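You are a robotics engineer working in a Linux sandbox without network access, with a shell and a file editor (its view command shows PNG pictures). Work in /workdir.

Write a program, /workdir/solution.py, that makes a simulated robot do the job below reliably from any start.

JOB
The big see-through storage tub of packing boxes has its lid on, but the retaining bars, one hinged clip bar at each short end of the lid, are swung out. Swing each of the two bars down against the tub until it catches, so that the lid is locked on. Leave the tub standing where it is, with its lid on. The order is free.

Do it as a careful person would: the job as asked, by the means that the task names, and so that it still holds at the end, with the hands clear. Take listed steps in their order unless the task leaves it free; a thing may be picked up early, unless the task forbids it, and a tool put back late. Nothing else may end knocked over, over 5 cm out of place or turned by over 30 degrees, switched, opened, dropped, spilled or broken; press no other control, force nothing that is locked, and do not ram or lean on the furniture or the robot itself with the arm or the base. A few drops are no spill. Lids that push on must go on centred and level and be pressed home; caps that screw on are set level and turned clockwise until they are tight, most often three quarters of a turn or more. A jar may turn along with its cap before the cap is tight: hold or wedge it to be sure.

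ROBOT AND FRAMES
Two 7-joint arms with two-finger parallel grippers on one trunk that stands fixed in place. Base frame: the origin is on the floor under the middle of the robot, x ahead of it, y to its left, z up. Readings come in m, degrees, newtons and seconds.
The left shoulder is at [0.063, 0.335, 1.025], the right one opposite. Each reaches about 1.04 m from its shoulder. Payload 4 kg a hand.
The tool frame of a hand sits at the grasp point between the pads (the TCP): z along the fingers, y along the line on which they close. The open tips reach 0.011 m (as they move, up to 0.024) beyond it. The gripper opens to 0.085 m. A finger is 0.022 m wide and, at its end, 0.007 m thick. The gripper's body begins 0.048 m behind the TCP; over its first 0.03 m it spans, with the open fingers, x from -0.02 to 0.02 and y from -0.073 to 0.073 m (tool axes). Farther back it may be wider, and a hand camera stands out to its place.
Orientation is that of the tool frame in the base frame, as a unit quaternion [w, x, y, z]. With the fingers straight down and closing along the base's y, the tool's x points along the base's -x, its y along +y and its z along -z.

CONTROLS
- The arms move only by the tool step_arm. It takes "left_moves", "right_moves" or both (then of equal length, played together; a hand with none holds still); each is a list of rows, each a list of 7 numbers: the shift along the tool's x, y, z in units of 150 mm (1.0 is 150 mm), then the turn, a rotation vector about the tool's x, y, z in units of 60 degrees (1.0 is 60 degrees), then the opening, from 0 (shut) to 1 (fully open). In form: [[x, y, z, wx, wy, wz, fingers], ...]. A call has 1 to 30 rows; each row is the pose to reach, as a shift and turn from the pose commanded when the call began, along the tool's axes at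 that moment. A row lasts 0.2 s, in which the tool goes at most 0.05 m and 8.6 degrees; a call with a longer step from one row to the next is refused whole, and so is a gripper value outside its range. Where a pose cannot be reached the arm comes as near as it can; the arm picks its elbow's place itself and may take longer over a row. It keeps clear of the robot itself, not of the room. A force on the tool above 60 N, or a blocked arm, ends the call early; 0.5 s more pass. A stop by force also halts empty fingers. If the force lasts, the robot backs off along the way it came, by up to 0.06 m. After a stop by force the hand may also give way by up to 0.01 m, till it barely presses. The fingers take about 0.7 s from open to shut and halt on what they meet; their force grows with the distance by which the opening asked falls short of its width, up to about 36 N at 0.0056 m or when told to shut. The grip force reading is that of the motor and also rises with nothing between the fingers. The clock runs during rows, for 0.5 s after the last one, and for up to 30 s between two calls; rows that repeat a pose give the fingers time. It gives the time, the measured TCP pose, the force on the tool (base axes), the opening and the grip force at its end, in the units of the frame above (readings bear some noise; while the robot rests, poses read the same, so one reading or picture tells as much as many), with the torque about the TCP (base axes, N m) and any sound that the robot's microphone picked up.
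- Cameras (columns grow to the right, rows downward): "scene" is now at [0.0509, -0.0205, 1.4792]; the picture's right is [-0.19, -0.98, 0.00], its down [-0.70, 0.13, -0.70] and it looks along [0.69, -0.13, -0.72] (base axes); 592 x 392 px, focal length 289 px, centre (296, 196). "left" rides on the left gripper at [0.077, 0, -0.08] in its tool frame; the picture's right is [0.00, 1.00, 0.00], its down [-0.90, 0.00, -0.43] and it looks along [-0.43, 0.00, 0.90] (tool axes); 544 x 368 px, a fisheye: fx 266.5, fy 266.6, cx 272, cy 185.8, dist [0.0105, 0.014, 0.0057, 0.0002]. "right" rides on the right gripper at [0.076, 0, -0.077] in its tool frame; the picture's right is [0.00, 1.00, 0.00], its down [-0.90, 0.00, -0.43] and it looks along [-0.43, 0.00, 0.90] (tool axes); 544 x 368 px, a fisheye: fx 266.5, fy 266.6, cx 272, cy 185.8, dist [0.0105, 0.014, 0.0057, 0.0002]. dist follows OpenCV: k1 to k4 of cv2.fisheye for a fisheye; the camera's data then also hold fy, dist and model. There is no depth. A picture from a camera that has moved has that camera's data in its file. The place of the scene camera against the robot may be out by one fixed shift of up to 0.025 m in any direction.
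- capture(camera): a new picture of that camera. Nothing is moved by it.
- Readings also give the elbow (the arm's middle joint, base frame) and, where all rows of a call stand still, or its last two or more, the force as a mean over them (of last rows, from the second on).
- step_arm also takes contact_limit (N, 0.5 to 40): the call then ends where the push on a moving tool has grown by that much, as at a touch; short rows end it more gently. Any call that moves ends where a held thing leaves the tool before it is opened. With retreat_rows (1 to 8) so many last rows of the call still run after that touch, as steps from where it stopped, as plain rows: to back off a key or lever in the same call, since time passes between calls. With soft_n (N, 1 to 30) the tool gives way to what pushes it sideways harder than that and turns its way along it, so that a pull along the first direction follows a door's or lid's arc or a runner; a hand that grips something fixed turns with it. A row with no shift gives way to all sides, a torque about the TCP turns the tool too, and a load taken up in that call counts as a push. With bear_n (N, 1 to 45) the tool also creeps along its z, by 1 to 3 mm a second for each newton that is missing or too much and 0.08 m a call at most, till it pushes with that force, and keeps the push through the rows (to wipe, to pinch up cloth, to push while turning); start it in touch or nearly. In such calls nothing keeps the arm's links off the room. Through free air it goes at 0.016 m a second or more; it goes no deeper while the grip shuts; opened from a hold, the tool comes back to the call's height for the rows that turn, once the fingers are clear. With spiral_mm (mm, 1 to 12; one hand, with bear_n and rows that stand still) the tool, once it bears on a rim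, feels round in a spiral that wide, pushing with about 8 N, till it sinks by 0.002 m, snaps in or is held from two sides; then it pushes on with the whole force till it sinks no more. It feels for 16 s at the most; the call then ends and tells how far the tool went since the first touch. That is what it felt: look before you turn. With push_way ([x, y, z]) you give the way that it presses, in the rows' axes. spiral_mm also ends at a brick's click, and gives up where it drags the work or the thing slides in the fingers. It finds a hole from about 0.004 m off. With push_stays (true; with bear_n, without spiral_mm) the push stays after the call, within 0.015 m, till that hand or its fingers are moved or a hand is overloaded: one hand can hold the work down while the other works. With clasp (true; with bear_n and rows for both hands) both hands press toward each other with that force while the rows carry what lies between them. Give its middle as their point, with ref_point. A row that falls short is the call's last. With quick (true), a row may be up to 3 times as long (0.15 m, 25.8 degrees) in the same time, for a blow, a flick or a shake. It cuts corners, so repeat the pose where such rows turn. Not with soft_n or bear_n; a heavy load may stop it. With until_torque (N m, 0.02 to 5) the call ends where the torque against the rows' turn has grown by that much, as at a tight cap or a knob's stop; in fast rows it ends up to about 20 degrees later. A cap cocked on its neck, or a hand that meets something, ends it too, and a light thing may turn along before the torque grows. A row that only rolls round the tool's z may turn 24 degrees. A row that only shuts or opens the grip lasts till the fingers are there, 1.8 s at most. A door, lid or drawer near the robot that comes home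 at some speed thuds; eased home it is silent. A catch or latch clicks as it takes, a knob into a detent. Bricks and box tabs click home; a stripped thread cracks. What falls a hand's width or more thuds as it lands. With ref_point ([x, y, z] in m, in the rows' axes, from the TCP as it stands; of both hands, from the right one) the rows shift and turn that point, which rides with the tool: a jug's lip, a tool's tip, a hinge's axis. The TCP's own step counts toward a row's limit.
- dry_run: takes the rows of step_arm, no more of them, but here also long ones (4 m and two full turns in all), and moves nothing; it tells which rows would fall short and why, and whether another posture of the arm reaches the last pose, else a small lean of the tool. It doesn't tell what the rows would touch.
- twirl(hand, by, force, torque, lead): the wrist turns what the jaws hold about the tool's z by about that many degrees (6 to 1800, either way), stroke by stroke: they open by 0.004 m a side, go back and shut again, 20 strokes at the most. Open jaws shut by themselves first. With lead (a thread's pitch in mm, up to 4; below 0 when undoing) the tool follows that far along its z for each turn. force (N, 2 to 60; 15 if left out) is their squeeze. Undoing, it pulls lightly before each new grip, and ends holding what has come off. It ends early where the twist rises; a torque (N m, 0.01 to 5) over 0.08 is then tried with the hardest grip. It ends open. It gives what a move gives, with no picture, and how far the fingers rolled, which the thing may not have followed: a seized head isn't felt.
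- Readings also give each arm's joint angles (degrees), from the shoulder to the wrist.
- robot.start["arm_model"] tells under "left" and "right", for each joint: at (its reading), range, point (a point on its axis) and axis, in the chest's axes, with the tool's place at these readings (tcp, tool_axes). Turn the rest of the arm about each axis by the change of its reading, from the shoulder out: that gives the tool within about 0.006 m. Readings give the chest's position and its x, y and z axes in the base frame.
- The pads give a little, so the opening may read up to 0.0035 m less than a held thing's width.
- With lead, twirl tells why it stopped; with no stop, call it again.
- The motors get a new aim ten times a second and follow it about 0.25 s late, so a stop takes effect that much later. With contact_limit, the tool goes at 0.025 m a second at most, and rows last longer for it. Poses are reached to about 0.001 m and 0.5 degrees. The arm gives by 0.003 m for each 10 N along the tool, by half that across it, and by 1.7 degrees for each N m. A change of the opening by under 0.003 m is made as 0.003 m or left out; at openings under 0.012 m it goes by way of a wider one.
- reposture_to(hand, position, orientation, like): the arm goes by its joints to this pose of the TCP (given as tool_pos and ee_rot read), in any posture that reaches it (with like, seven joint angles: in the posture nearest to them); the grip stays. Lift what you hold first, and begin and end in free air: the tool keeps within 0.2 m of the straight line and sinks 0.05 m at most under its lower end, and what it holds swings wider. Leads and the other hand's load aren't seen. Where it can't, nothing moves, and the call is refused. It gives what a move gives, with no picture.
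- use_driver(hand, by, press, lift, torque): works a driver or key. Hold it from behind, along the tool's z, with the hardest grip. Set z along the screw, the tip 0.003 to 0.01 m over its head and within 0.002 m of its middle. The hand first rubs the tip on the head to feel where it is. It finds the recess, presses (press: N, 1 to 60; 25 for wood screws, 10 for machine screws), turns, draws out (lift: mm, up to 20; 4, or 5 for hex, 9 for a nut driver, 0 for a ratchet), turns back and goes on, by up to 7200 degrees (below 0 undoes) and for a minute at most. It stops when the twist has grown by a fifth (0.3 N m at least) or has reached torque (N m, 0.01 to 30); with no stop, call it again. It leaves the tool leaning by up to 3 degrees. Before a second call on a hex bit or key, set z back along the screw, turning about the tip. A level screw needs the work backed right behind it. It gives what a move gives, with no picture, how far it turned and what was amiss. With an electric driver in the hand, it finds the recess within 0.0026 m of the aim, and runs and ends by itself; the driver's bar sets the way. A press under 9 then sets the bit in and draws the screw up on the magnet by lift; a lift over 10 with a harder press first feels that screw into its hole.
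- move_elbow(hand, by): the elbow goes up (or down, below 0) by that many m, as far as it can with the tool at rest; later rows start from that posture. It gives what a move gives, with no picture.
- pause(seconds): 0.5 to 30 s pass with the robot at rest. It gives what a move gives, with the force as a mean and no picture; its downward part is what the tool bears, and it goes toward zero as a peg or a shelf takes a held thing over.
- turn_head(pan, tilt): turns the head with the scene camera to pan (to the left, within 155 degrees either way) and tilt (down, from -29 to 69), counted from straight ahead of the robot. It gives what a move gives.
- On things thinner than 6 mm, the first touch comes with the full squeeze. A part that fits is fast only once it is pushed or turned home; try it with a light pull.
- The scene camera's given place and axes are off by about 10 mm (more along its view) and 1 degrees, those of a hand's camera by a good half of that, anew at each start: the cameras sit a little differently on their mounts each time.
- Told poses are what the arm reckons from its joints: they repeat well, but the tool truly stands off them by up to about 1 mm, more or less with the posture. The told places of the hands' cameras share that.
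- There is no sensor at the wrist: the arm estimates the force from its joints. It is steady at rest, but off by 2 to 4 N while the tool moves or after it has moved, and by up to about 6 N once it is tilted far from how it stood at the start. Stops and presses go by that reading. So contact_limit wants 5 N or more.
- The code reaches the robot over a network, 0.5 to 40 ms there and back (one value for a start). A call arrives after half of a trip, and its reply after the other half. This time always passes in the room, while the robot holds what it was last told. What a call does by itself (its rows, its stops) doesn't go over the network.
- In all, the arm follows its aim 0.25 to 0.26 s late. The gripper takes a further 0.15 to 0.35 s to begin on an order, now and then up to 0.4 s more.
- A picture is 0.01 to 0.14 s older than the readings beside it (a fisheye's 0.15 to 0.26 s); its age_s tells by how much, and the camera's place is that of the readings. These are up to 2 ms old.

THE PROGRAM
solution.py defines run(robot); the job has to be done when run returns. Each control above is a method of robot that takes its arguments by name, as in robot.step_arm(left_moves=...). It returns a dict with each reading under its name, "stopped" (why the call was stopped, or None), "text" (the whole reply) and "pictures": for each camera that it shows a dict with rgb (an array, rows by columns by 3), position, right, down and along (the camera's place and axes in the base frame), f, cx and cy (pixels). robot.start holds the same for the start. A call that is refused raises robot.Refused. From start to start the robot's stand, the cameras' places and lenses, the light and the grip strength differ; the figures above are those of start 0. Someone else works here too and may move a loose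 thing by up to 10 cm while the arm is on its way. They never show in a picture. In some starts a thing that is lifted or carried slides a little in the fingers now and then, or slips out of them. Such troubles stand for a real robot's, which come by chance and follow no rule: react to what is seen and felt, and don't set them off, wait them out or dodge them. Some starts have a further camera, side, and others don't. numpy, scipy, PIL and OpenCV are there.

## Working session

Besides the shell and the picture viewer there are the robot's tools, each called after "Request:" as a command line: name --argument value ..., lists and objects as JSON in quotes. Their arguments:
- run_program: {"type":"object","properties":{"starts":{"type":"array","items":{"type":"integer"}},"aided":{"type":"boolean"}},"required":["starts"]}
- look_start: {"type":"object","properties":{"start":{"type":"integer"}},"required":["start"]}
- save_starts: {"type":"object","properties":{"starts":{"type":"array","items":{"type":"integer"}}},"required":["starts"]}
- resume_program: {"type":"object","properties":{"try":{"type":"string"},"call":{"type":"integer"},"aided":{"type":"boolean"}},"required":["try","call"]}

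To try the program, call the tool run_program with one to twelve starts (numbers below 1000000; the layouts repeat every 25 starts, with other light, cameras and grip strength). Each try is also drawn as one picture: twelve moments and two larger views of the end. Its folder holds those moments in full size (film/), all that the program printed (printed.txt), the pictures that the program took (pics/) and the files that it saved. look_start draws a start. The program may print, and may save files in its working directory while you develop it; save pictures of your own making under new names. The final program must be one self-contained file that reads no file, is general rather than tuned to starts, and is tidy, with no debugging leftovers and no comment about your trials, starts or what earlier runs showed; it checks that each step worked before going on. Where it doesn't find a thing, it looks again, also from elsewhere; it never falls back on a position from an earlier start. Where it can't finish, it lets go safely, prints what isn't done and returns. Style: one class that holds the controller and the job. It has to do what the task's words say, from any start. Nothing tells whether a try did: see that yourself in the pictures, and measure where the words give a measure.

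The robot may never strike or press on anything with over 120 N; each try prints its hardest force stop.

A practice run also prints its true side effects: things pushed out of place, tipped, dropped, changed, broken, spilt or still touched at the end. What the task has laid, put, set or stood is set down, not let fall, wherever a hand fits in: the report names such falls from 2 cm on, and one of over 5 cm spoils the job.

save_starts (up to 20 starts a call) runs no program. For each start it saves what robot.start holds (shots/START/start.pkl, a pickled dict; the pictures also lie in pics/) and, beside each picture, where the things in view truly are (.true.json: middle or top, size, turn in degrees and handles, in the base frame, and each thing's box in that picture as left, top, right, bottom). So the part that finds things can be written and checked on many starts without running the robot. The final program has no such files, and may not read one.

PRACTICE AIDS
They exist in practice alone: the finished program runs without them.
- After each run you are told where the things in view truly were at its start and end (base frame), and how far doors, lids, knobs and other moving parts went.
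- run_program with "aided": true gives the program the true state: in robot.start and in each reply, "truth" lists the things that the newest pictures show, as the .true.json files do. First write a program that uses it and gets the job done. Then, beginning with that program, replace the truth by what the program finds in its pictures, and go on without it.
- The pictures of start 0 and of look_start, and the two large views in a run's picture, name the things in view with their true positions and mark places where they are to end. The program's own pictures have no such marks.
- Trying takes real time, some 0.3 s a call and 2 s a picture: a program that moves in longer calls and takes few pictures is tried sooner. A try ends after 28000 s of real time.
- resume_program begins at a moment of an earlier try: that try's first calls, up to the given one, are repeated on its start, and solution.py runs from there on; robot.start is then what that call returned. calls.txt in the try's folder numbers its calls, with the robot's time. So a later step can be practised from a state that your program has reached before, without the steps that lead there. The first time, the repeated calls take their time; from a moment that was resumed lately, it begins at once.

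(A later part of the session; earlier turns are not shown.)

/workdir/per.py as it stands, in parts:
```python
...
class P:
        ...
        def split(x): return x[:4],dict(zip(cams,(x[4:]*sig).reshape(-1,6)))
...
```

```bash
cd /workdir && cat solution.py
```

```text
"""Locks the lid of the storage tub by swinging its two retaining bars down.

The lid is found by its outline and its moulded ribs. Each hand looks at its end of
the lid from above and at a slant; the two views give the lid's pose free of the
camera's mounting error. The shut fingertips then lead the bar round its hinge until
it clicks, and a picture from above confirms that it stays down.

A lid pose is (x, y, z, yaw) of the middle of its top. Lid coordinates are u along
its length, v across it and w up, in metres.
"""
import cv2
import numpy as np
from scipy import fft
from scipy.optimize import least_squares
from scipy.spatial.transform import Rotation

SIDE = {"left": 1, "right": -1}
ROW_SHIFT, ROW_TURN = 0.15, np.radians(60)      # units of a step_arm row
FINGERTIP = np.array([0, 0, 0.024])             # shut tips, from the TCP
HAND_DOWN = Rotation.from_matrix(np.diag([1.0, -1.0, -1.0]))    # camera on the far side

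# The lid: half length, half width and corner radius of its contours.
OUTLINE = (0.224, 0.168, 0.060)
RECESS = (0.178, 0.120, 0.020)
RIB_LOOP = (0.165, 0.008, 0.008)
RIB_OFFSETS = (-0.048, -0.016, 0.016, 0.048)
SIDE_RIB = ((0.060, 0.068), (0.0005, 0.068), (-0.021, 0.115), (-0.1147, 0.115), (-0.1245, 0.068))

# A bar: its hinge as (u, w), and its section when shut, from the hinge.
HINGE = np.array([0.212, 0.002])
BAR_LIP = np.array([0.026, -0.041])
BAR_FACE = np.array([[0.021, -0.021], [0.021, -0.034]])
BAR_HALF_WIDTH = 0.060
BAR_OPEN = 40

# The stroke: an arc of the fingertips round the hinge, in degrees below the level.
STROKE_RADIUS = 0.040
STROKE = range(-12, 69, 4)
STROKE_HOME = 40            # from here on the fingertips can meet a bar that is shut
STROKE_FORCE = 10.0
STROKE_LEAN = 45
READY = (0.270, 0.068)      # (u, w) of the fingertips before and after the stroke
OVERLOOK = (0.230, 0.070, 0.165)    # TCP for the view from above: u, towards the robot, w

# Finding the lid: a level grid in front of the robot and the heights it may lie at.
CELL, GRID, GRID_ORIGIN = 0.004, (256, 384), np.array([0.1, -0.766])
LID_HEIGHTS = (0.90, 1.28)
HAND_MOUNT_ERROR = np.array([0.005, 0.005, 0.007, 0.01, 0.01, 0.01])
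MOVED = 0.03
ROUNDS = 4


class GiveUp(Exception):
    """The job cannot be carried on."""


class TubLocker:
    def __init__(self, robot):
        self.robot = robot
        self.reading = robot.start
        self.aim = {hand: self.measured(hand) for hand in SIDE}
        self.travel_height = max(self.aim[hand][0][2] for hand in SIDE) + 0.065
        self.lid = None
        self.lid_confirmed = False
        self.caught = dict.fromkeys(SIDE, False)
        self.locked = dict.fromkeys(SIDE, False)
        loops = [self.rounded_box(*RIB_LOOP) + [0, v] for v in RIB_OFFSETS]
        self.loops = self.trace(loops)
        self.ribs = self.trace(loops + [np.array(SIDE_RIB) * [1, k] for k in (1, -1)])
        self.rim = self.trace([self.rounded_box(*OUTLINE), self.rounded_box(*RECESS)])

    # ------------------------------------------------------------------ the job

    def run(self):
        try:
            self.unfold()
            self.find_lid()
            self.lock_bars()
        except (GiveUp, self.robot.Refused) as trouble:
            print(f"Stopped: {trouble}")
        self.clear_hands()
        for hand in SIDE:
            print(f"The bar on the robot's {hand} is",
                  "locked." if self.locked[hand] else "NOT known to be locked.")

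    def lock_bars(self):
        """Works on each bar until it has been felt to catch and is seen to stay down."""
        for _ in range(ROUNDS):
            for hand in SIDE:
                view = self.check_bar(hand)
                if not self.locked[hand] and self.take_aim(hand, view):
                    self.swing_bar(hand)
            if all(self.locked.values()):
                return
        for hand in SIDE:
            self.check_bar(hand)

    def check_bar(self, hand):
        view = self.overlook(hand)
        self.locked[hand] = self.caught[hand] and self.bar_looks_shut(hand, view)
        return view

    def unfold(self):
        """Lifts the shut hands and turns their cameras to look straight down."""
        goal = self.pitched(30)
        lifted = {}
        for hand in SIDE:
            place, turn = self.aim[hand]
            lifted[hand] = (np.r_[place[:2], self.travel_height - 0.015],
                            Rotation.from_euler("y", -35, degrees=True) * turn)
        self.move(lifted)
        halfway = {}
        for hand in SIDE:
            room = self.reading.get(f"{hand} joints allow a turn about the tool's z of", (0, -1))
            roll = Rotation.from_euler("z", np.sign(sum(room)) * 90, degrees=True)
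            halfway[hand] = (self.parked(hand)[0], self.aim[hand][1] * roll)
        if not (self.move(halfway) and self.move({h: (self.parked(h)[0], goal) for h in SIDE})):
            raise GiveUp("the hands could not be raised to look")

    def parked(self, hand):
        return np.array([0.40, 0.36 * SIDE[hand], self.travel_height]), self.pitched(30)

    def clear_hands(self):
        """Takes the hands up and back, away from the tub."""
        for hand in SIDE:
            try:
                place, turn = self.aim[hand]
                if place[2] < self.travel_height - 0.02:
                    self.move({hand: (np.r_[place[:2], self.travel_height], turn)})
                self.move({hand: (self.parked(hand)[0], self.aim[hand][1])})
            except self.robot.Refused as trouble:
                print(f"The {hand} hand could not be drawn back: {trouble}")

    def find_lid(self):
        """Looks for the lid with every camera, from one vantage point after another."""
        self.lid_confirmed = False
        for ahead, aside, pan in ((0.40, 0.36, None), (0.45, 0.18, 0), (0.55, 0.45, 25), (0.58, 0.25, -25)):
            self.move({hand: (np.array([ahead, aside * side, self.travel_height]), self.pitched(35))
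                       for hand, side in SIDE.items()})
            if pan is not None and "head pan, tilt" in self.robot.start:
                self.robot.turn_head(pan=pan, tilt=40)
            for camera in ("left", "right", "scene", "side"):
                if camera in SIDE or camera in self.robot.start["pictures"]:
                    view = self.locate(self.picture(camera))
                    if view:
                        self.lid = view["pose"]
                        return
        raise GiveUp("the tub was not found")

    def overlook(self, hand):
        """Brings the hand's camera over its bar and returns the view of the lid from there."""
        u, back, w = OVERLOOK
        for _ in range(5):
            frame = self.end_frame(hand, self.lid)
            place = self.to_base(frame, [SIDE[hand] * u, back, w])
            if not self.lid_confirmed:
                place[2] = max(place[2], self.travel_height)
            turn = self.first_reachable(hand, [[(place, self.pitched(pitch, frame))] for pitch in (30, 45)])
            self.move({hand: (place, self.pitched(45, frame) if turn is None else turn)})
            view = self.locate(self.picture(hand), near=self.lid)
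            if view is None:
                self.find_lid()
                continue
            in_place = self.same_place(hand, view["pose"], self.lid)
            self.lid, self.lid_confirmed = view["pose"], True
            if in_place:
                return view
        raise GiveUp(f"no steady view of the lid from the {hand} hand")

    def take_aim(self, hand, above):
        """Leans the hand in over its bar and fixes the lid's pose from both views."""
        options = [[self.stroke_pose(hand, point, pitch) for point in (READY, self.arc(0), self.arc(STROKE[-1]))]
                   for pitch in (20, 35, 50)]
        turn = self.first_reachable(hand, options)
        if turn is None:
            print(f"The {hand} hand cannot reach its bar.")
            return False
        if not self.move({hand: self.tip_pose(hand, READY, turn)}):
            return False
        slant = self.locate(self.picture(hand), near=self.lid)
        if slant is None:
            return False
        pose, mount = self.adjust([above, slant], slant["pose"])
        steady = self.same_place(hand, slant["pose"], above["pose"]) and np.abs(mount / HAND_MOUNT_ERROR).max() < 4
        self.lid = pose if steady else slant["pose"]
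        return steady

    def swing_bar(self, hand):
        """Leads the bar round its hinge in small steps, up to the click or a firm stop."""
        turn = self.aim[hand][1]
        path = [READY, self.arc(STROKE[0])]
        if self.move({hand: self.tip_pose(hand, path[-1], turn)}, contact_limit=STROKE_FORCE):
            free = np.array(self.robot.pause(seconds=0.5)[f"{hand}_force"])
            for angle in STROKE[1:]:
                arrived = self.move({hand: self.tip_pose(hand, self.arc(angle), turn)})
                clicked = "click" in str(self.reading.get("heard"))
                blocked = np.linalg.norm(self.reading[f"{hand}_force"] - free) > STROKE_FORCE
                if clicked or (blocked and angle >= STROKE_HOME):
                    self.caught[hand] = True
                if clicked or blocked or not arrived:
                    break
        outward = self.to_base(self.end_frame(hand, self.lid) * [0, 0, 0, 1], [SIDE[hand], 0, 1])
        self.move({hand: (self.aim[hand][0] + 0.025 * outward, turn)}, step=0.012)
        self.move({hand: self.tip_pose(hand, READY, turn)})

    # ------------------------------------------------------------------ poses

    @staticmethod
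    def to_base(pose, points):
        c, s = np.cos(pose[3]), np.sin(pose[3])
        return np.asarray(points) @ np.array([[c, s, 0], [-s, c, 0], [0, 0, 1]]) + pose[:3]

    @staticmethod
    def end_frame(hand, pose):
        """The lid's pose with u pointing to the robot's left and v towards the robot."""
        return np.r_[pose[:3], pose[3] % np.pi]

    def same_place(self, hand, first, second):
        hinge = [SIDE[hand] * HINGE[0], 0, 0]
        a, b = (self.to_base(self.end_frame(hand, pose), hinge) for pose in (first, second))
        return np.linalg.norm(a - b) < MOVED

    @staticmethod
    def pitched(pitch, frame=None, lean=0):
        """Fingers down, tipped away from the robot by pitch and along the lid by lean."""
        heading = 0 if frame is None else np.degrees(frame[3]) - 90
        return Rotation.from_euler("yxz", [-pitch, lean, heading], degrees=True) * HAND_DOWN

    @staticmethod
    def arc(angle):
        angle = np.radians(angle)
        return HINGE + STROKE_RADIUS * np.array([np.cos(angle), -np.sin(angle)])

    def tip_pose(self, hand, point, turn):
        """The TCP pose that puts the fingertips at (u, w) in the middle of the hand's bar."""
        tip = self.to_base(self.end_frame(hand, self.lid), [SIDE[hand] * point[0], 0, point[1]])
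        return tip - turn.apply(FINGERTIP), turn

    def stroke_pose(self, hand, point, pitch):
        turn = self.pitched(pitch, self.end_frame(hand, self.lid), -SIDE[hand] * STROKE_LEAN)
        return self.tip_pose(hand, point, turn)

    # ------------------------------------------------------------------ motion

    def measured(self, hand):
        w, x, y, z = self.reading[f"{hand}_ee_rot"]
        return np.array(self.reading[f"{hand}_tool_pos"]), Rotation.from_quat([x, y, z, w])

    def rows(self, hand, poses):
        """Rows for step_arm, with the fingers shut."""
        origin, turn = self.aim[hand]
        back = turn.inv()
        return [np.r_[back.apply(p - origin) / ROW_SHIFT, (back * r).as_rotvec() / ROW_TURN, 0].tolist()
                for p, r in poses]

    def first_reachable(self, hand, options):
        """The orientation of the first list of poses that the arm can follow, if any."""
        for poses in options:
            reply = self.robot.dry_run(**{f"{hand}_moves": self.rows(hand, poses)})
            print("DRY", reply["text"])
            if "short" not in reply["text"]:
                return poses[0][1]
        return None

    def move(self, goals, step=0.035, **limits):
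        """Moves hands straight to their (place, turn); tells whether they got there."""
        spans = {hand: (place - self.aim[hand][0], (self.aim[hand][1].inv() * turn).as_rotvec())
                 for hand, (place, turn) in goals.items()}
        count = max(int(max(np.linalg.norm(shift) / step, np.linalg.norm(spin) / np.radians(7))) + 1
                    for shift, spin in spans.values())
        paths = {hand: [(self.aim[hand][0] + shift * k, self.aim[hand][1] * Rotation.from_rotvec(spin * k))
                        for k in np.arange(1, count + 1) / count]
                 for hand, (shift, spin) in spans.items()}
        for first in range(0, count, 30):
            parts = {hand: path[first:first + 30] for hand, path in paths.items()}
            moves = {f"{hand}_moves": self.rows(hand, part) for hand, part in parts.items()}
            self.reading = self.robot.step_arm(**moves, **limits)
            failed = (self.reading["stopped"] or "out of reach" in self.reading["text"]
                      or any(np.linalg.norm(self.measured(hand)[0] - part[-1][0]) > 0.015
                             for hand, part in parts.items()))
            for hand, part in parts.items():
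                self.aim[hand] = self.measured(hand) if failed else part[-1]
            if failed:
                return False
        return True

    # ------------------------------------------------------------------ pictures

    def picture(self, camera):
        """A picture taken at rest, with a channel in which the pale ribs stand out."""
        self.robot.pause(seconds=0.5)
        return self.prepared(self.robot.capture(camera=camera)["pictures"][camera], camera)

    @staticmethod
    def prepared(picture, camera):
        colour = np.log(cv2.GaussianBlur(picture["rgb"].astype(np.float32), (0, 0), 0.6) + 25)
        error = HAND_MOUNT_ERROR * (1 if camera in SIDE else 2.5)
        return dict(picture, colour=colour, pale=colour.min(axis=2), mount_error=error)

    @staticmethod
    def project(picture, points, mount=None):
        """Pixels of base-frame points; mount is the camera's shift and turn off its told pose."""
        axes = np.array([picture["right"], picture["down"], picture["along"]])
        rays = (points - picture["position"]) @ axes.T
        if mount is not None:
            rays = (rays - mount[:3]) @ Rotation.from_rotvec(mount[3:]).as_matrix()
        aside = np.hypot(rays[..., 0], rays[..., 1]) + 1e-9
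        angle = np.arctan2(aside, rays[..., 2])
        if picture.get("model") == "fisheye":
            radius = angle * np.polyval([*picture["dist"][::-1], 1], angle ** 2)
        else:
            radius = np.tan(np.minimum(angle, 1.5))
        focal = [picture["f"], picture.get("fy", picture["f"])]
        return rays[..., :2] * (radius / aside)[..., None] * focal + [picture["cx"], picture["cy"]]

    @staticmethod
    def sample(image, pixels):
        return cv2.remap(image, (pixels - 0.5).astype(np.float32), None, cv2.INTER_LINEAR,
                         borderMode=cv2.BORDER_REPLICATE)

    @staticmethod
    def in_picture(picture, pixels):
        height, width = picture["pale"].shape
        return ((pixels > 3) & (pixels < [width - 3, height - 3])).all(axis=-1)

    # ------------------------------------------------------------------ the lid's model

    @staticmethod
    def rounded_box(half_length, half_width, radius):
        per_corner = 4 if radius < 0.03 else 8
        angles = np.radians(np.concatenate([np.linspace(a, a + 90, per_corner) for a in (0, 90, 180, 270)]))
        corners = np.repeat([[1, 1], [-1, 1], [-1, -1], [1, -1]], per_corner, axis=0)
        points = corners * [half_length - radius, half_width - radius]
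        points = points + radius * np.c_[np.cos(angles), np.sin(angles)]
        return np.vstack([points, points[:1]])

    @staticmethod
    def trace(curves):
        """Evenly spaced points along polylines on the lid's top, with their normals."""
        points, normals = [], []
        for curve in curves:
            for start, span in zip(curve, np.diff(curve, axis=0)):
                length = np.linalg.norm(span)
                count = round(length / CELL)
                points += [[*(start + span * (k + 0.5) / count), 0] for k in range(count)]
                normals += [[span[1] / length, -span[0] / length, 0] for _ in range(count)]
        return np.array(points), np.array(normals)

    # ------------------------------------------------------------------ finding the lid

    def locate(self, picture, near=None):
        """The best-supported view of the lid in a picture, or None. Near a known pose,
        only heights and headings are narrowed down at first: the tub may have been shifted."""
        searches = [(LID_HEIGHTS, np.arange(0, 180, 3))]
        if near is not None:
            searches.insert(0, (near[2] + np.array([-0.05, 0.05]), np.degrees(near[3]) + np.arange(-6, 7, 3)))
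        for heights, headings in searches:
            views = [self.fit(picture, pose + [0, 0, 0, flip])
                     for pose in self.candidates(picture, heights, np.radians(headings))
                     for flip in (0, np.pi)]
            views = [view for view in views if view]
            if views:
                return max(views, key=lambda view: view["support"])
        return None

    def candidates(self, picture, heights, headings):
        """The few poses at which the lid's lines agree best with the picture's."""
        camera_z = picture["position"][2]
        nearest, farthest = max(camera_z - heights[1], 0.08), max(camera_z - heights[0], 0.1)
        levels = camera_z - np.geomspace(nearest, farthest, int(np.log(farthest / nearest) / 0.03) + 2)
        fields = [self.line_fields(picture, z) for z in levels]
        peaks = []
        for heading in headings:
            loops, rim = self.stencil(self.loops, heading, 0.3), self.stencil(self.rim, heading, 1.0)
            for z, (ridges, edges) in zip(levels, fields):
                score = fft.ifft2(ridges * loops + edges * rim).real
                cell = np.unravel_index(score.argmax(), GRID)
                peaks.append((score[cell], np.r_[GRID_ORIGIN + CELL * np.array(cell), z, heading]))
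        chosen = []
        for _, pose in sorted(peaks, key=lambda peak: -peak[0]):
            if all(np.linalg.norm(pose[:2] - other[:2]) > 0.012 for other in chosen):
                chosen.append(pose)
                if len(chosen) == 4:
                    break
        return chosen

    def line_fields(self, picture, z):
        """Spectra of the picture's bright lines and edges on the level z; their directions
        are complex numbers of doubled angle, so that crossing lines count against a match."""
        ground = np.indices((2 * GRID[0], 2 * GRID[1]), np.float32).transpose(1, 2, 0)
        ground = (ground - 0.5) * CELL / 2 + GRID_ORIGIN
        pixels = self.project(picture, np.dstack([ground, np.full(ground.shape[:2], z)]))
        plan = cv2.GaussianBlur(self.sample(picture["pale"], pixels), (0, 0), 0.8)
        xx, yy, xy, x, y = (cv2.Sobel(plan, cv2.CV_32F, j, i) for i, j in ((2, 0), (0, 2), (1, 1), (1, 0), (0, 1)))
        bend, slope = (yy - xx - 2j * xy) / 4, (x + 1j * y) / 8
        ridges = bend / (np.abs(bend) + 1e-6) * np.maximum(-(xx + yy) / 4, 0)
        edges = slope ** 2 / (np.abs(slope) + 1e-6)
        seen = self.in_picture(picture, pixels)
        fields = (seen * field / (np.abs(field) + 0.02) for field in (ridges, edges))
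        return [fft.fft2(f.reshape(GRID[0], 2, GRID[1], 2).mean(axis=(1, 3)).astype(np.complex64)) for f in fields]

    def stencil(self, lines, heading, blur):
        """The spectrum that correlates a line field with lines of the model."""
        points, normals = (self.to_base(np.array([0, 0, 0, heading]), part) for part in lines)
        drawn = np.zeros(GRID, np.complex64)
        for nudge in ((-0.25, -0.25), (-0.25, 0.25), (0.25, -0.25), (0.25, 0.25)):
            cells = np.round(points[:, :2] / CELL + nudge).astype(int)
            np.add.at(drawn, tuple(cells.T), (normals[:, 0] + 1j * normals[:, 1]) ** 2 / (4 * len(points)))
        frequency = fft.fftfreq(GRID[0])[:, None] ** 2 + fft.fftfreq(GRID[1]) ** 2
        return (np.conj(fft.fft2(drawn)) * np.exp(-2 * (np.pi * blur) ** 2 * frequency)).astype(np.complex64)

    def fit(self, picture, pose):
        """Draws the model's ribs onto the picture's; None unless enough of them agree."""
        mount = np.zeros(6)
        for reach in (0.007, 0.005, 0.003):
            view = self.match_ribs(picture, pose, mount, reach)
            if len(view["points"]) < 150:
                return None
            pose, mount = self.adjust([view], pose)
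        agree = np.abs(self.misfit(view, pose, mount)) < 0.8
        view.update(pose=pose, mount=mount, support=agree.sum(), crosswise=(agree & view["crosswise"]).sum())
        return view if view["support"] >= 280 and view["crosswise"] >= 25 else None

    def match_ribs(self, picture, pose, mount, reach):
        """For each rib point, the middle of the brightest thin line within reach across it."""
        points, normals = self.ribs
        spacing, flank = 0.00025, 12
        half = round(reach / spacing) + flank
        offsets = np.arange(-half, half + 1) * spacing
        pixels = self.project(picture, self.to_base(pose, points[:, None] + offsets[:, None] * normals[:, None]), mount)
        profile = self.sample(picture["pale"], pixels)
        middle, before, after = profile[:, flank:-flank], profile[:, :-2 * flank], profile[:, 2 * flank:]
        contrast = middle - np.maximum(before, after)
        best = (contrast + middle - (before + after) / 2).argmax(axis=1)
        index = np.arange(len(points))
        found = pixels[index, best + flank]
        good = (contrast[index, best] > 0.025) & (best > 0) & (best < middle.shape[1] - 1)
        good &= self.in_picture(picture, found)
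        onward = self.to_base(pose, points + 0.001 * np.cross(normals, [0, 0, 1]))
        along = self.project(picture, onward, mount) - pixels[:, half]
        across = along[:, ::-1] * [1, -1] / np.linalg.norm(along, axis=1, keepdims=True)
        return dict(picture=picture, points=points[good], pixels=found[good], across=across[good],
                    crosswise=np.abs(normals[good, 0]) > 0.4)

    def misfit(self, view, pose, mount):
        pixels = self.project(view["picture"], self.to_base(pose, view["points"]), mount)
        return ((pixels - view["pixels"]) * view["across"]).sum(axis=1)

    def adjust(self, views, pose):
        """The lid's pose and the camera's mounting error that best explain one camera's views."""
        error = views[0]["picture"]["mount_error"]

        def residuals(unknowns):
            misfit = np.concatenate([self.misfit(view, unknowns[:4], unknowns[4:] * error) for view in views])
            return np.r_[0.35 * np.sign(misfit) * np.sqrt(np.log1p((misfit / 0.7) ** 2)), unknowns[4:]]

        scale = np.r_[0.005, 0.005, 0.005, 0.01, np.ones(6)]
        solution = least_squares(residuals, np.r_[pose, np.zeros(6)], x_scale=scale, method="lm", max_nfev=400).x
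        return solution[:4], solution[4:] * error

    # ------------------------------------------------------------------ seeing a bar

    def bar_looks_shut(self, hand, view):
        """Seen from above, a shut bar ends at its lip, just beyond the lid, while an open
        one stands out farther and shows its two side edges there."""
        c, s = np.cos(np.radians(BAR_OPEN)), np.sin(np.radians(BAR_OPEN))
        face = HINGE + np.linspace(*BAR_FACE, 10) @ np.array([[c, s], [-s, c]])
        lip = HINGE + BAR_LIP
        lip_edge = np.linspace([lip[0], -0.05, lip[1]], [lip[0], 0.05, lip[1]], 30)
        sides = [np.insert(face, 1, k * BAR_HALF_WIDTH, axis=1) for k in (1, -1)]
        shut = self.edge_strength(hand, view, lip_edge, [1, 0, 0])
        opened = min(self.edge_strength(hand, view, side, [0, 1, 0]) for side in sides)
        print("BAR", hand, round(shut, 3), round(opened, 3))
        return shut > max(opened, 0.03)

    def edge_strength(self, hand, view, points, normal):
        """The largest steady change of colour across a line on or close beside the given one."""
        offsets = np.arange(-9, 10) * 0.0005
        patch = (points[:, None] + offsets[:, None] * np.array(normal)) * [SIDE[hand], 1, 1]
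        pixels = self.project(view["picture"], self.to_base(self.end_frame(hand, view["pose"]), patch), view["mount"])
        colour = self.sample(view["picture"]["colour"], pixels)
        return np.linalg.norm(np.median(colour[:, 8:] - colour[:, :-8], axis=0), axis=1).max()


def run(robot):
    TubLocker(robot).run()
```

```bash
cd /workdir && cat t8.py data.py mv.py && ls runs
```

```text
import sys,time,pickle,importlib,numpy as np
from data import *
import solution as S
np.set_printoptions(precision=1,suppress=True,linewidth=170)
class R: start=pickle.load(open('shots/0/start.pkl','rb'))
s=S.TubLocker(R)
if __name__=='__main__':
  for i in map(int,sys.argv[1:]):
    T=truth(i); P=views(i)
    def e(q): q=s.end_frame('left',q); return (q-T)*[1000,1000,1000,57.3]
    for h in('left','right'):
        vs={t:s.locate(s.prepared(P[h,t],h),near=T+[0,0,0.01,0.01]) for t in('over','ready','end')}
        q,m=s.adjust([vs['over'],vs['ready']],vs['ready']['pose'])
        print(i,h,[(int(v['support']),int(v['crosswise'])) for v in vs.values()],e(q),m/S.HAND_MOUNT_ERROR,s.bar_looks_shut(h,vs['over']),s.bar_looks_shut(h,vs['end']),flush=True)
import pickle,glob,json,numpy as np
def truth(i):
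    return np.array([t for t in json.load(open(f'shots/{i}/pics/000_scene.true.json'))['things'] if t['name']=='storage tub lid'][0]['centre'][:2]+[1.167,np.pi/2])
def views(i):
    out={}
    for f in sorted(glob.glob(f'runs/006_start{i}/v*.pkl')):
        _,cam,tag=f.split('/')[-1][:-4].split('_')
        p=pickle.load(open(f,'rb'))['p']; p['name']=cam; out[cam,tag]=p
    for cam,p in pickle.load(open(f'shots/{i}/start.pkl','rb'))['pictures'].items():
        p['name']=cam; out[cam,'start']=p
    return out
import sys,glob,pickle,cv2,numpy as np
d=sys.argv[1]; fs=sorted(glob.glob(d+'/v*.pkl'))
ims=[]
for f in fs:
    im=pickle.load(open(f,'rb'))['p']['rgb'][:,:,::-1]
    im=cv2.resize(im,(544,368)).copy(); cv2.putText(im,f.split('/')[-1][:-4],(5,20),0,0.6,(0,255,255),2); ims.append(im)
n=int(sys.argv[2]) if len(sys.argv)>2 else 4
while len(ims)%n: ims.append(ims[0]*0)
cv2.imwrite('pics/z.png',np.vstack([np.hstack(ims[i:i+n]) for i in range(0,len(ims),n)]))
003_start1
004_start1
005_start1
006_start0
006_start16
006_start2
006_start20
006_start21
006_start4
006_start8
006_start9
```

```bash
cd /workdir && sed -i 's/view\["crosswise"\] >= 25/view["crosswise"] >= 12/' solution.py && python t8.py 8
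```

```text
BAR left 0.126 0.246
BAR left 0.111 0.011
8 left [(589, 45), (479, 22), (588, 46)] [-4.   0.8 -0.8 -0.3] [0.  0.  0.1 0.2 0.8 0.5] False True
BAR right 0.066 0.087
BAR right 0.243 0.004
8 right [(691, 79), (645, 61), (688, 79)] [ 1.3 -1.5 -1.7 -0.6] [-0.4  0.1 -1.3 -0.3  1.5  1. ] False True
```

Request:
run_program --starts '[8]'

```text
start 8: the program ran to its end; ended at 109 s after 68 calls; force stops 0; side effects: none; picture: runs/007_start8/film.png
truly, at the start (base frame, m): storage tub's left clip middle [0.53, -0.24, 1.158], turned to 39.8 degrees (shut 0.0, open 40.0); storage tub's right clip middle [0.53, 0.24, 1.158], turned to 39.8 degrees (shut 0.0, open 40.0); dropped paper liner middle [0.514, 0.042, 1.167], its own corners [[0.544, 0.014, 1.167], [0.543, 0.072, 1.167], [0.485, 0.07, 1.167], [0.485, 0.011, 1.167]], 100% lying open; storage tub lid middle [0.53, 0.0, 1.153], turned 90.0 degrees; gift bag box middle [0.467, 0.038, 1.005], turned 90.0 degrees; storage tub middle [0.53, 0.0, 1.032], turned 90.0 degrees; sticker box middle [0.586, 0.112, 1.007], turned 90.0 degrees; cake case box middle [0.558, -0.024, 1.015], turned 90.0 degrees; ribbon box middle [0.49, -0.136, 1.01], turned 90.0 degrees; twist tie box middle [0.62, -0.067, 1.0], turned 90.0 degrees
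truly, at the end (base frame, m): storage tub's left clip middle [0.53, -0.227, 1.143], turned to 0.1 degrees (shut 0.0, open 40.0); storage tub's right clip middle [0.53, 0.227, 1.143], turned to 0.0 degrees (shut 0.0, open 40.0); dropped paper liner middle [0.514, 0.042, 1.167], its own corners [[0.544, 0.014, 1.167], [0.543, 0.072, 1.167], [0.485, 0.07, 1.167], [0.485, 0.011, 1.167]], 100% lying open; ribbon box middle [0.49, -0.136, 1.01], turned 90.0 degrees; kettle lid middle [0.761, 0.345, 1.125], turned to -0.0 degrees (shut 0.0, open 82.0); storage tub lid middle [0.53, 0.0, 1.153], turned 90.0 degrees; sticker box middle [0.586, 0.112, 1.007], turned 90.0 degrees
truly, parts that move: storage tub's left clip turns from 0 (shut) to 40 (open) degrees: 39.8 at the start, 0.1 to 39.9 on the way, 0.1 at the end; storage tub's right clip turns from 0 (shut) to 40 (open) degrees: 39.8 at the start, 0 to 39.8 on the way, 0 at the end; kettle lid turns from 0 (shut) to 82 (open) degrees: -0 at the start, -0 to -0 on the way, -0 at the end; kettle switch turns from 0 (shut) to 14 (open) degrees: 0 at the start, 0 to 0 on the way, 0 at the end; tap spout turns from 0 (shut) to 60 (open) degrees: 0 at the start, 0 to 0 on the way, 0 at the end
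DRY every row is in reach
DRY every row is in reach
DRY every row is in reach
DRY every row is in reach
DRY every row is in reach
BAR left 0.17 0.028
DRY every row is in reach
BAR right 0.232 0.007
The bar on the robot's left is locked.
The bar on the robot's right is locked.
```

View /workdir/runs/007_start8/film.png

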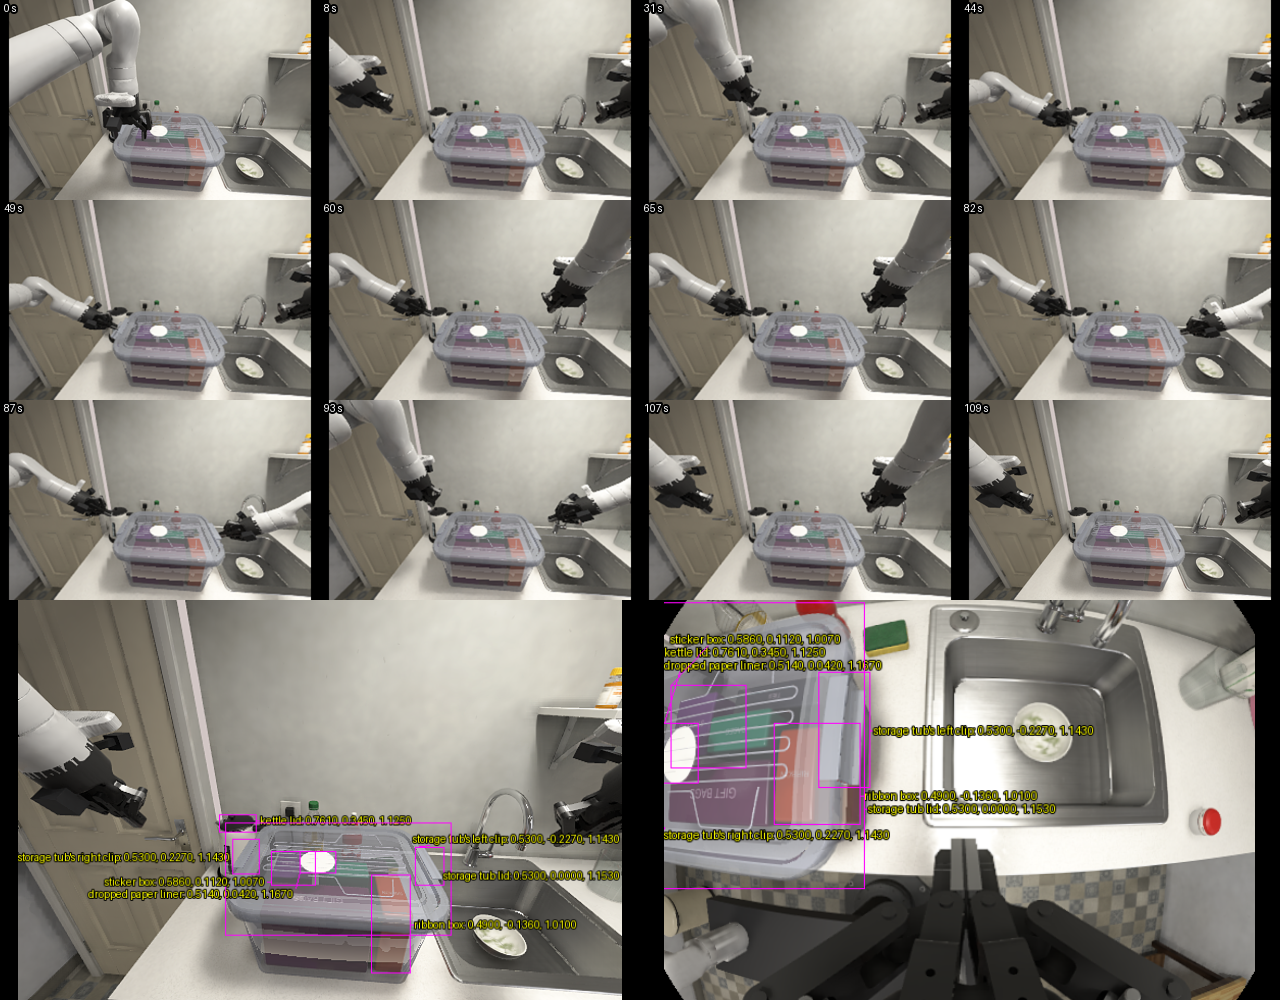

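```bash
cd /workdir && cat runs/007_start8/calls.txt | cut -c1-200; ls runs/007_start8/pics runs/007_start8/film
```

```text
1 1.6 s step_arm
2 4.9 s step_arm
3 8.1 s step_arm
4 8.8 s step_arm
5 9.8 s pause
6 9.8 s capture
7 24.7 s dry_run
8 26.2 s step_arm
9 27.3 s pause
10 27.3 s capture
11 31.5 s dry_run
12 33.4 s step_arm
13 34.4 s pause
14 34.4 s capture
15 44.1 s step_arm
16 45.1 s pause
17 45.8 s step_arm
18 46.6 s step_arm
19 47.3 s step_arm
20 48.0 s step_arm
21 48.7 s step_arm
22 49.4 s step_arm
23 50.1 s step_arm
24 50.9 s step_arm
25 51.6 s step_arm
26 52.3 s step_arm
27 53.0 s step_arm
28 53.7 s step_arm
29 54.4 s step_arm
30 55.2 s step_arm
31 56.3 s step_arm
32 57.2 s step_arm
33 57.2 s dry_run
34 58.9 s step_arm
35 59.9 s pause
36 59.9 s capture
37 64.9 s dry_run
38 66.8 s step_arm
39 67.8 s pause
40 67.9 s capture
41 77.0 s step_arm
42 78.0 s pause
43 78.7 s step_arm
44 79.4 s step_arm
45 80.2 s step_arm
46 80.9 s step_arm
47 81.6 s step_arm
48 82.3 s step_arm
49 83.0 s step_arm
50 83.7 s step_arm
51 84.5 s step_arm
52 85.2 s step_arm
53 85.9 s step_arm
54 86.6 s step_arm
55 87.3 s step_arm
56 88.0 s step_arm
57 89.2 s step_arm
58 90.1 s step_arm
59 90.1 s dry_run
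60 92.1 s step_arm
61 93.1 s pause
62 93.2 s capture
63 97.5 s dry_run
64 99.6 s step_arm
65 100.6 s pause
66 100.6 s capture
67 107.2 s step_arm
68 108.7 s step_arm
runs/007_start8/film:
00_0s.png
01_8s.png
02_31s.png
03_44s.png
04_49s.png
05_60s.png
06_65s.png
07_82s.png
08_87s.png
09_93s.png
10_107s.png
11_109s.png

runs/007_start8/pics:
000_left.json
000_left.png
000_right.json
000_right.png
000_scene.json
000_scene.png
007_left.json
007_left.png
012_left.json
012_left.png
017_left.json
017_left.png
043_right.json
043_right.png
048_right.json
048_right.png
074_left.json
074_left.png
079_right.json
079_right.png
```

```bash
cd /workdir && cat > mp.py <<'E'
import sys,glob,cv2,numpy as np
d=sys.argv[1]; fs=[f for f in sorted(glob.glob(d+'/pics/*.png')) if '000_' not in f]
ims=[]
for f in fs:
    im=cv2.resize(cv2.imread(f),(544,368)).copy(); cv2.putText(im,f.split('/')[-1][:-4],(5,20),0,0.6,(0,255,255),2); ims.append(im)
n=int(sys.argv[2]) if len(sys.argv)>2 else 3
while len(ims)%n: ims.append(ims[0]*0)
cv2.imwrite('pics/z.png',np.vstack([np.hstack(ims[i:i+n]) for i in range(0,len(ims),n)]))
E
python mp.py runs/007_start8; cat runs/007_start8/pics/012_left.json; cp solution.py sol_v1.py
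cat > solution.py <<'E'
import numpy as np
def run(robot):
    for rows in ([[0,0,0.2,0,0,0,0]], [[0,0,-0.2,0,0,0,0],[0,0,-3,0,0,0,0]], [[-6,0,0,0,0,0,0]], [[0,0,0,0,0,2,0]], [[0,-4.8,0,0,0,0,0]],[[2,0,1,0,0,0,0]]):
        r=robot.dry_run(left_moves=rows)
        print(rows,{k:v for k,v in r.items() if k!='pictures'})
    print(robot.Refused)
    try:
        r=robot.turn_head(pan=10,tilt=40); print(list(r)); print(r['text'][-300:])
    except robot.Refused as e: print('ref',e)
E
```

```text
{"position": [0.4837, 0.2305, 1.4382], "right": [-0.0072, -1.0, -0.0014], "down": [-0.9966, 0.0074, -0.0818], "along": [0.0818, 0.0008, -0.9966], "f": 266.5, "cx": 272.0, "cy": 185.8, "fy": 266.6, "dist": [0.0105, 0.014, 0.0057, 0.0002], "model": "fisheye", "age_s": 0.221}
```

Request:
run_program --starts '[8]' --aided true

```text
start 8: the program ran to its end; ended at 1 s after 7 calls; force stops 0; side effects: none; picture: runs/008_start8/film.png
truly, at the start (base frame, m): storage tub's left clip middle [0.53, -0.24, 1.158], turned to 39.8 degrees (shut 0.0, open 40.0); storage tub's right clip middle [0.53, 0.24, 1.158], turned to 39.8 degrees (shut 0.0, open 40.0); dropped paper liner middle [0.514, 0.042, 1.167], its own corners [[0.544, 0.014, 1.167], [0.543, 0.072, 1.167], [0.485, 0.07, 1.167], [0.485, 0.011, 1.167]], 100% lying open; storage tub lid middle [0.53, 0.0, 1.153], turned 90.0 degrees; gift bag box middle [0.467, 0.038, 1.005], turned 90.0 degrees; storage tub middle [0.53, 0.0, 1.032], turned 90.0 degrees; sticker box middle [0.586, 0.112, 1.007], turned 90.0 degrees; cake case box middle [0.558, -0.024, 1.015], turned 90.0 degrees; ribbon box middle [0.49, -0.136, 1.01], turned 90.0 degrees; twist tie box middle [0.62, -0.067, 1.0],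 turned 90.0 degrees
truly, at the end (base frame, m): storage tub's left clip middle [0.53, -0.24, 1.158], turned to 39.8 degrees (shut 0.0, open 40.0); storage tub's right clip middle [0.53, 0.24, 1.158], turned to 39.8 degrees (shut 0.0, open 40.0); dropped paper liner middle [0.514, 0.042, 1.167], its own corners [[0.544, 0.014, 1.167], [0.543, 0.072, 1.167], [0.485, 0.07, 1.167], [0.485, 0.011, 1.167]], 100% lying open; storage tub lid middle [0.53, 0.0, 1.153], turned 90.0 degrees; gift bag box middle [0.467, 0.038, 1.005], turned 90.0 degrees; storage tub middle [0.53, 0.0, 1.032], turned 90.0 degrees; sticker box middle [0.586, 0.112, 1.007], turned 90.0 degrees; cake case box middle [0.558, -0.024, 1.015], turned 90.0 degrees; ribbon box middle [0.49, -0.136, 1.01], turned 90.0 degrees; twist tie box middle [0.62, -0.067, 1.0], turned 90.0 degrees
truly, parts that move: storage tub's left clip turns from 0 (shut) to 40 (open) degrees: 39.8 at the start, 39.8 to 39.8 on the way, 39.8 at the end; storage tub's right clip turns from 0 (shut) to 40 (open) degrees: 39.8 at the start, 39.8 to 39.8 on the way, 39.8 at the end
: 'every row is in reach', 'every row is in reach': '', 'truth': [{'name': "storage tub's left clip", 'centre': [0.53, -0.24, 1.158], 'handles': [[0.53, -0.259, 1.153]], 'moves': 'turns', 'axis': [-1.0, 0.0, 0.0], 'pivot': [0.53, -0.212, 1.169], 'now': 39.8, 'shut_open': [0.0, 40.0]}, {'name': "storage tub's right clip", 'centre': [0.53, 0.24, 1.158], 'handles': [[0.53, 0.259, 1.153]], 'moves': 'turns', 'axis': [1.0, 0.0, 0.0], 'pivot': [0.53, 0.212, 1.169], 'now': 39.8, 'shut_open': [0.0, 40.0]}, {'name': 'dropped paper liner', 'centre': [0.514, 0.042, 1.167], 'corners': [[0.473, 0.041, 1.167], [0.505, 0.002, 1.167], [0.555, 0.033, 1.167], [0.513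, 0.085, 1.167]], 'top_z': 1.167, 'own_corners': [[0.544, 0.014, 1.167], [0.543, 0.072, 1.167], [0.485, 0.07, 1.167], [0.485, 0.011, 1.167]], 'lies_open': 1.0}, {'name': 'storage tub lid', 'centre': [0.53, 0.0, 1.153], 'size': [0.452, 0.342, 0.028], 'yaw': 90.0, 'tilt': 0, 'foot_top_z': [1.139, 1.167]}, {'name': 'gift bag box', 'centre': [0.467, 0.038, 1.005], 'size': [0.25, 0.1, 0.18], 'yaw': 90.0, 'tilt': 0, 'foot_top_z': [0.915, 1.095]}, {'name': 'storage tub', 'centre': [0.53, 0.0, 1.032], 'size': [0.438, 0.328, 0.245], 'yaw': 90.0, 'tilt': 0, 'foot_top_z': [0.91, 1.155]}, {'name': 'sticker box', 'centre': [0.586, 0.112, 1.007], 'size': [0.11, 0.115, 0.185], 'yaw': 90.0, 'tilt': 0, 'foot_top_z': [0.915, 1.1]}, {'name': 'cake case box', 'centre': [0.558, -0.024, 1.015], 'size': [0.13, 0.06, 0.2], 'yaw': 90.0, 'tilt': 0, 'foot_top_z': [0.915, 1.115]}, {'name': 'ribbon box', 'centre': [0.49, -0.136, 1.01], 'size': [0.07, 0.13, 0.19], 'yaw': 90.0, 'tilt': 0, 'foot_top_z': [0.915, 1.105]}, {'name': 'twist tie box', 'centre': [0.62, -0.067, 1.0], 'size': [0.18, 0.05, 0.17], 'yaw': 90.0, 'tilt': 0, 'foot_top_z': [0.915, 1.085]}]}
<class '__main__.Refused'>
['stopped', 'text', 'clock', 'left_tool_pos', 'left_ee_rot', 'left_force', 'left_moment', 'left_opening', 'left_grasp_force', 'left_joint angles', 'left_elbow', 'right_tool_pos', 'right_ee_rot', 'right_force', 'right_moment', 'right_opening', 'right_grasp_force', 'right_joint angles', 'right_elbow', 'chest position', 'chest axes', 'head pan, tilt', 'truth', 'pictures']
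: [0.09, 0.09, 0.03]
right_opening: 0.0852
right_grasp_force: 0.1
right_joint angles: [-31.7, 8.8, 15.8, 56.3, -2.6, 115.2, -133.8]
right_elbow: [0.1129, -0.3691, 1.4399]
chest position: [0.0, 0.0001, 1.0248]
chest axes: [[1.0, 0.0, 0.0], [0.0, 1.0, 0.0], [0.0, 0.0, 1.0]]
head pan, tilt: [9.9, 40.1]
```

View /workdir/pics/z.png

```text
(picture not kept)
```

```bash
cd /workdir && cp sol_v1.py solution.py
```

```text
(no output)
```

```bash
cd /workdir && sed "s/'truth'.*//" runs/008_start8/printed.txt | cut -c1-700 | head -12
```

```text
[[0, 0, 0.2, 0, 0, 0, 0]] {'stopped': None, 'text': 'every row is in reach', 'every row is in reach': '', 
[[0, 0, -0.2, 0, 0, 0, 0], [0, 0, -3, 0, 0, 0, 0]] {'stopped': None, 'text': 'left hand would fall short: row 1, 2 (row 1: joint 6 at its end (1 is at the shoulder); short by 0.02 m and 0.0 degrees; no clear posture reaches the last pose from here)', 'left hand would fall short': 'row 1, 2 (row 1: joint 6 at its end (1 is at the shoulder); short by 0.02 m and 0.0 degrees; no clear posture reaches the last pose from here)', 
[[-6, 0, 0, 0, 0, 0, 0]] {'stopped': None, 'text': 'left hand would fall short: row 1 (row 1: joint 6 at its end (1 is at the shoulder); short by 0.839 m and 1.0 degrees; no clear posture reaches the last pose from here)', 'left hand would fall short': 'row 1 (row 1: joint 6 at its end (1 is at the shoulder); short by 0.839 m and 1.0 degrees; no clear posture reaches the last pose from here)', 
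[[0, 0, 0, 0, 0, 2, 0]] {'stopped': None, 'text': 'left hand would fall short: row 1 (row 1: joint 6, 7 at its end (1 is at the shoulder); short by 0.0 m and 74.0 degrees; another posture of the arm reaches the last pose)', 'left hand would fall short': 'row 1 (row 1: joint 6, 7 at its end (1 is at the shoulder); short by 0.0 m and 74.0 degrees; another posture of the arm reaches the last pose)', 
[[0, -4.8, 0, 0, 0, 0, 0]] {'stopped': None, 'text': 'left hand would fall short: row 1 (row 1: joint 6 at its end (1 is at the shoulder); short by 0.645 m and 0.0 degrees; no clear posture reaches the last pose from here)', 'left hand would fall short': 'row 1 (row 1: joint 6 at its end (1 is at the shoulder); short by 0.645 m and 0.0 degrees; no clear posture reaches the last pose from here)', 
[[2, 0, 1, 0, 0, 0, 0]] {'stopped': None, 'text': 'every row is in reach', 'every row is in reach': '', 
<class '__main__.Refused'>
['stopped', 'text', 'clock', 'left_tool_pos', 'left_ee_rot', 'left_force', 'left_moment', 'left_opening', 'left_grasp_force', 'left_joint angles', 'left_elbow', 'right_tool_pos', 'right_ee_rot', 'right_force', 'right_moment', 'right_opening', 'right_grasp_force', 'right_joint angles', 'right_elbow', 'chest position', 'chest axes', 'head pan, tilt', 
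: [0.09, 0.09, 0.03]
right_opening: 0.0852
right_grasp_force: 0.1
right_joint angles: [-31.7, 8.8, 15.8, 56.3, -2.6, 115.2, -133.8]
```

```bash
cd /workdir && cp solution.py main.py && python - <<'E'
s=open('main.py').read()
s=s.replace('''            print("DRY", reply["text"])
            if "short" not in reply["text"]:''','''            if "fall short" not in reply["text"]:''')
s=s.replace('''        print("BAR", hand, round(shut, 3), round(opened, 3))
''','')
s=s.replace('''    def end_frame(hand, pose):''','''    def end_frame(pose):''')
s=s.replace('self.end_frame(hand, ','self.end_frame(')
open('main.py','w').write(s)
E
cat > dbg.py <<'E'


import pickle
class Dbg(TubLocker):
    n = 0
    def locate(self, picture, near=None):
        v = super().locate(picture, near)
        self.n += 1
        pickle.dump(dict(pic={k: x for k, x in picture.items() if k not in ("colour", "pale")}, near=near,
                         pose=v and v["pose"], caught=dict(self.caught)), open(f"loc{self.n:02d}.pkl", "wb"))
        self.log.append(f"{v['support']}/{v['crosswise']}" if v else "None")
        return v
    def swing_bar(self, hand):
        self.log.append(f"[{hand} {np.round(self.end_frame(self.lid) * [1000, 1000, 1000, 57.296], 1).tolist()}")
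        super().swing_bar(hand)
        self.log.append(f"{self.caught[hand]} {self.last}]")
    def arc(self, angle):
        self.last = angle
        return super().arc(angle)
def run(robot):
    d = Dbg(robot); d.log = []
    d.run(); print(*d.log)
E
cat main.py dbg.py > solution.py
```

```text
(no output)
```

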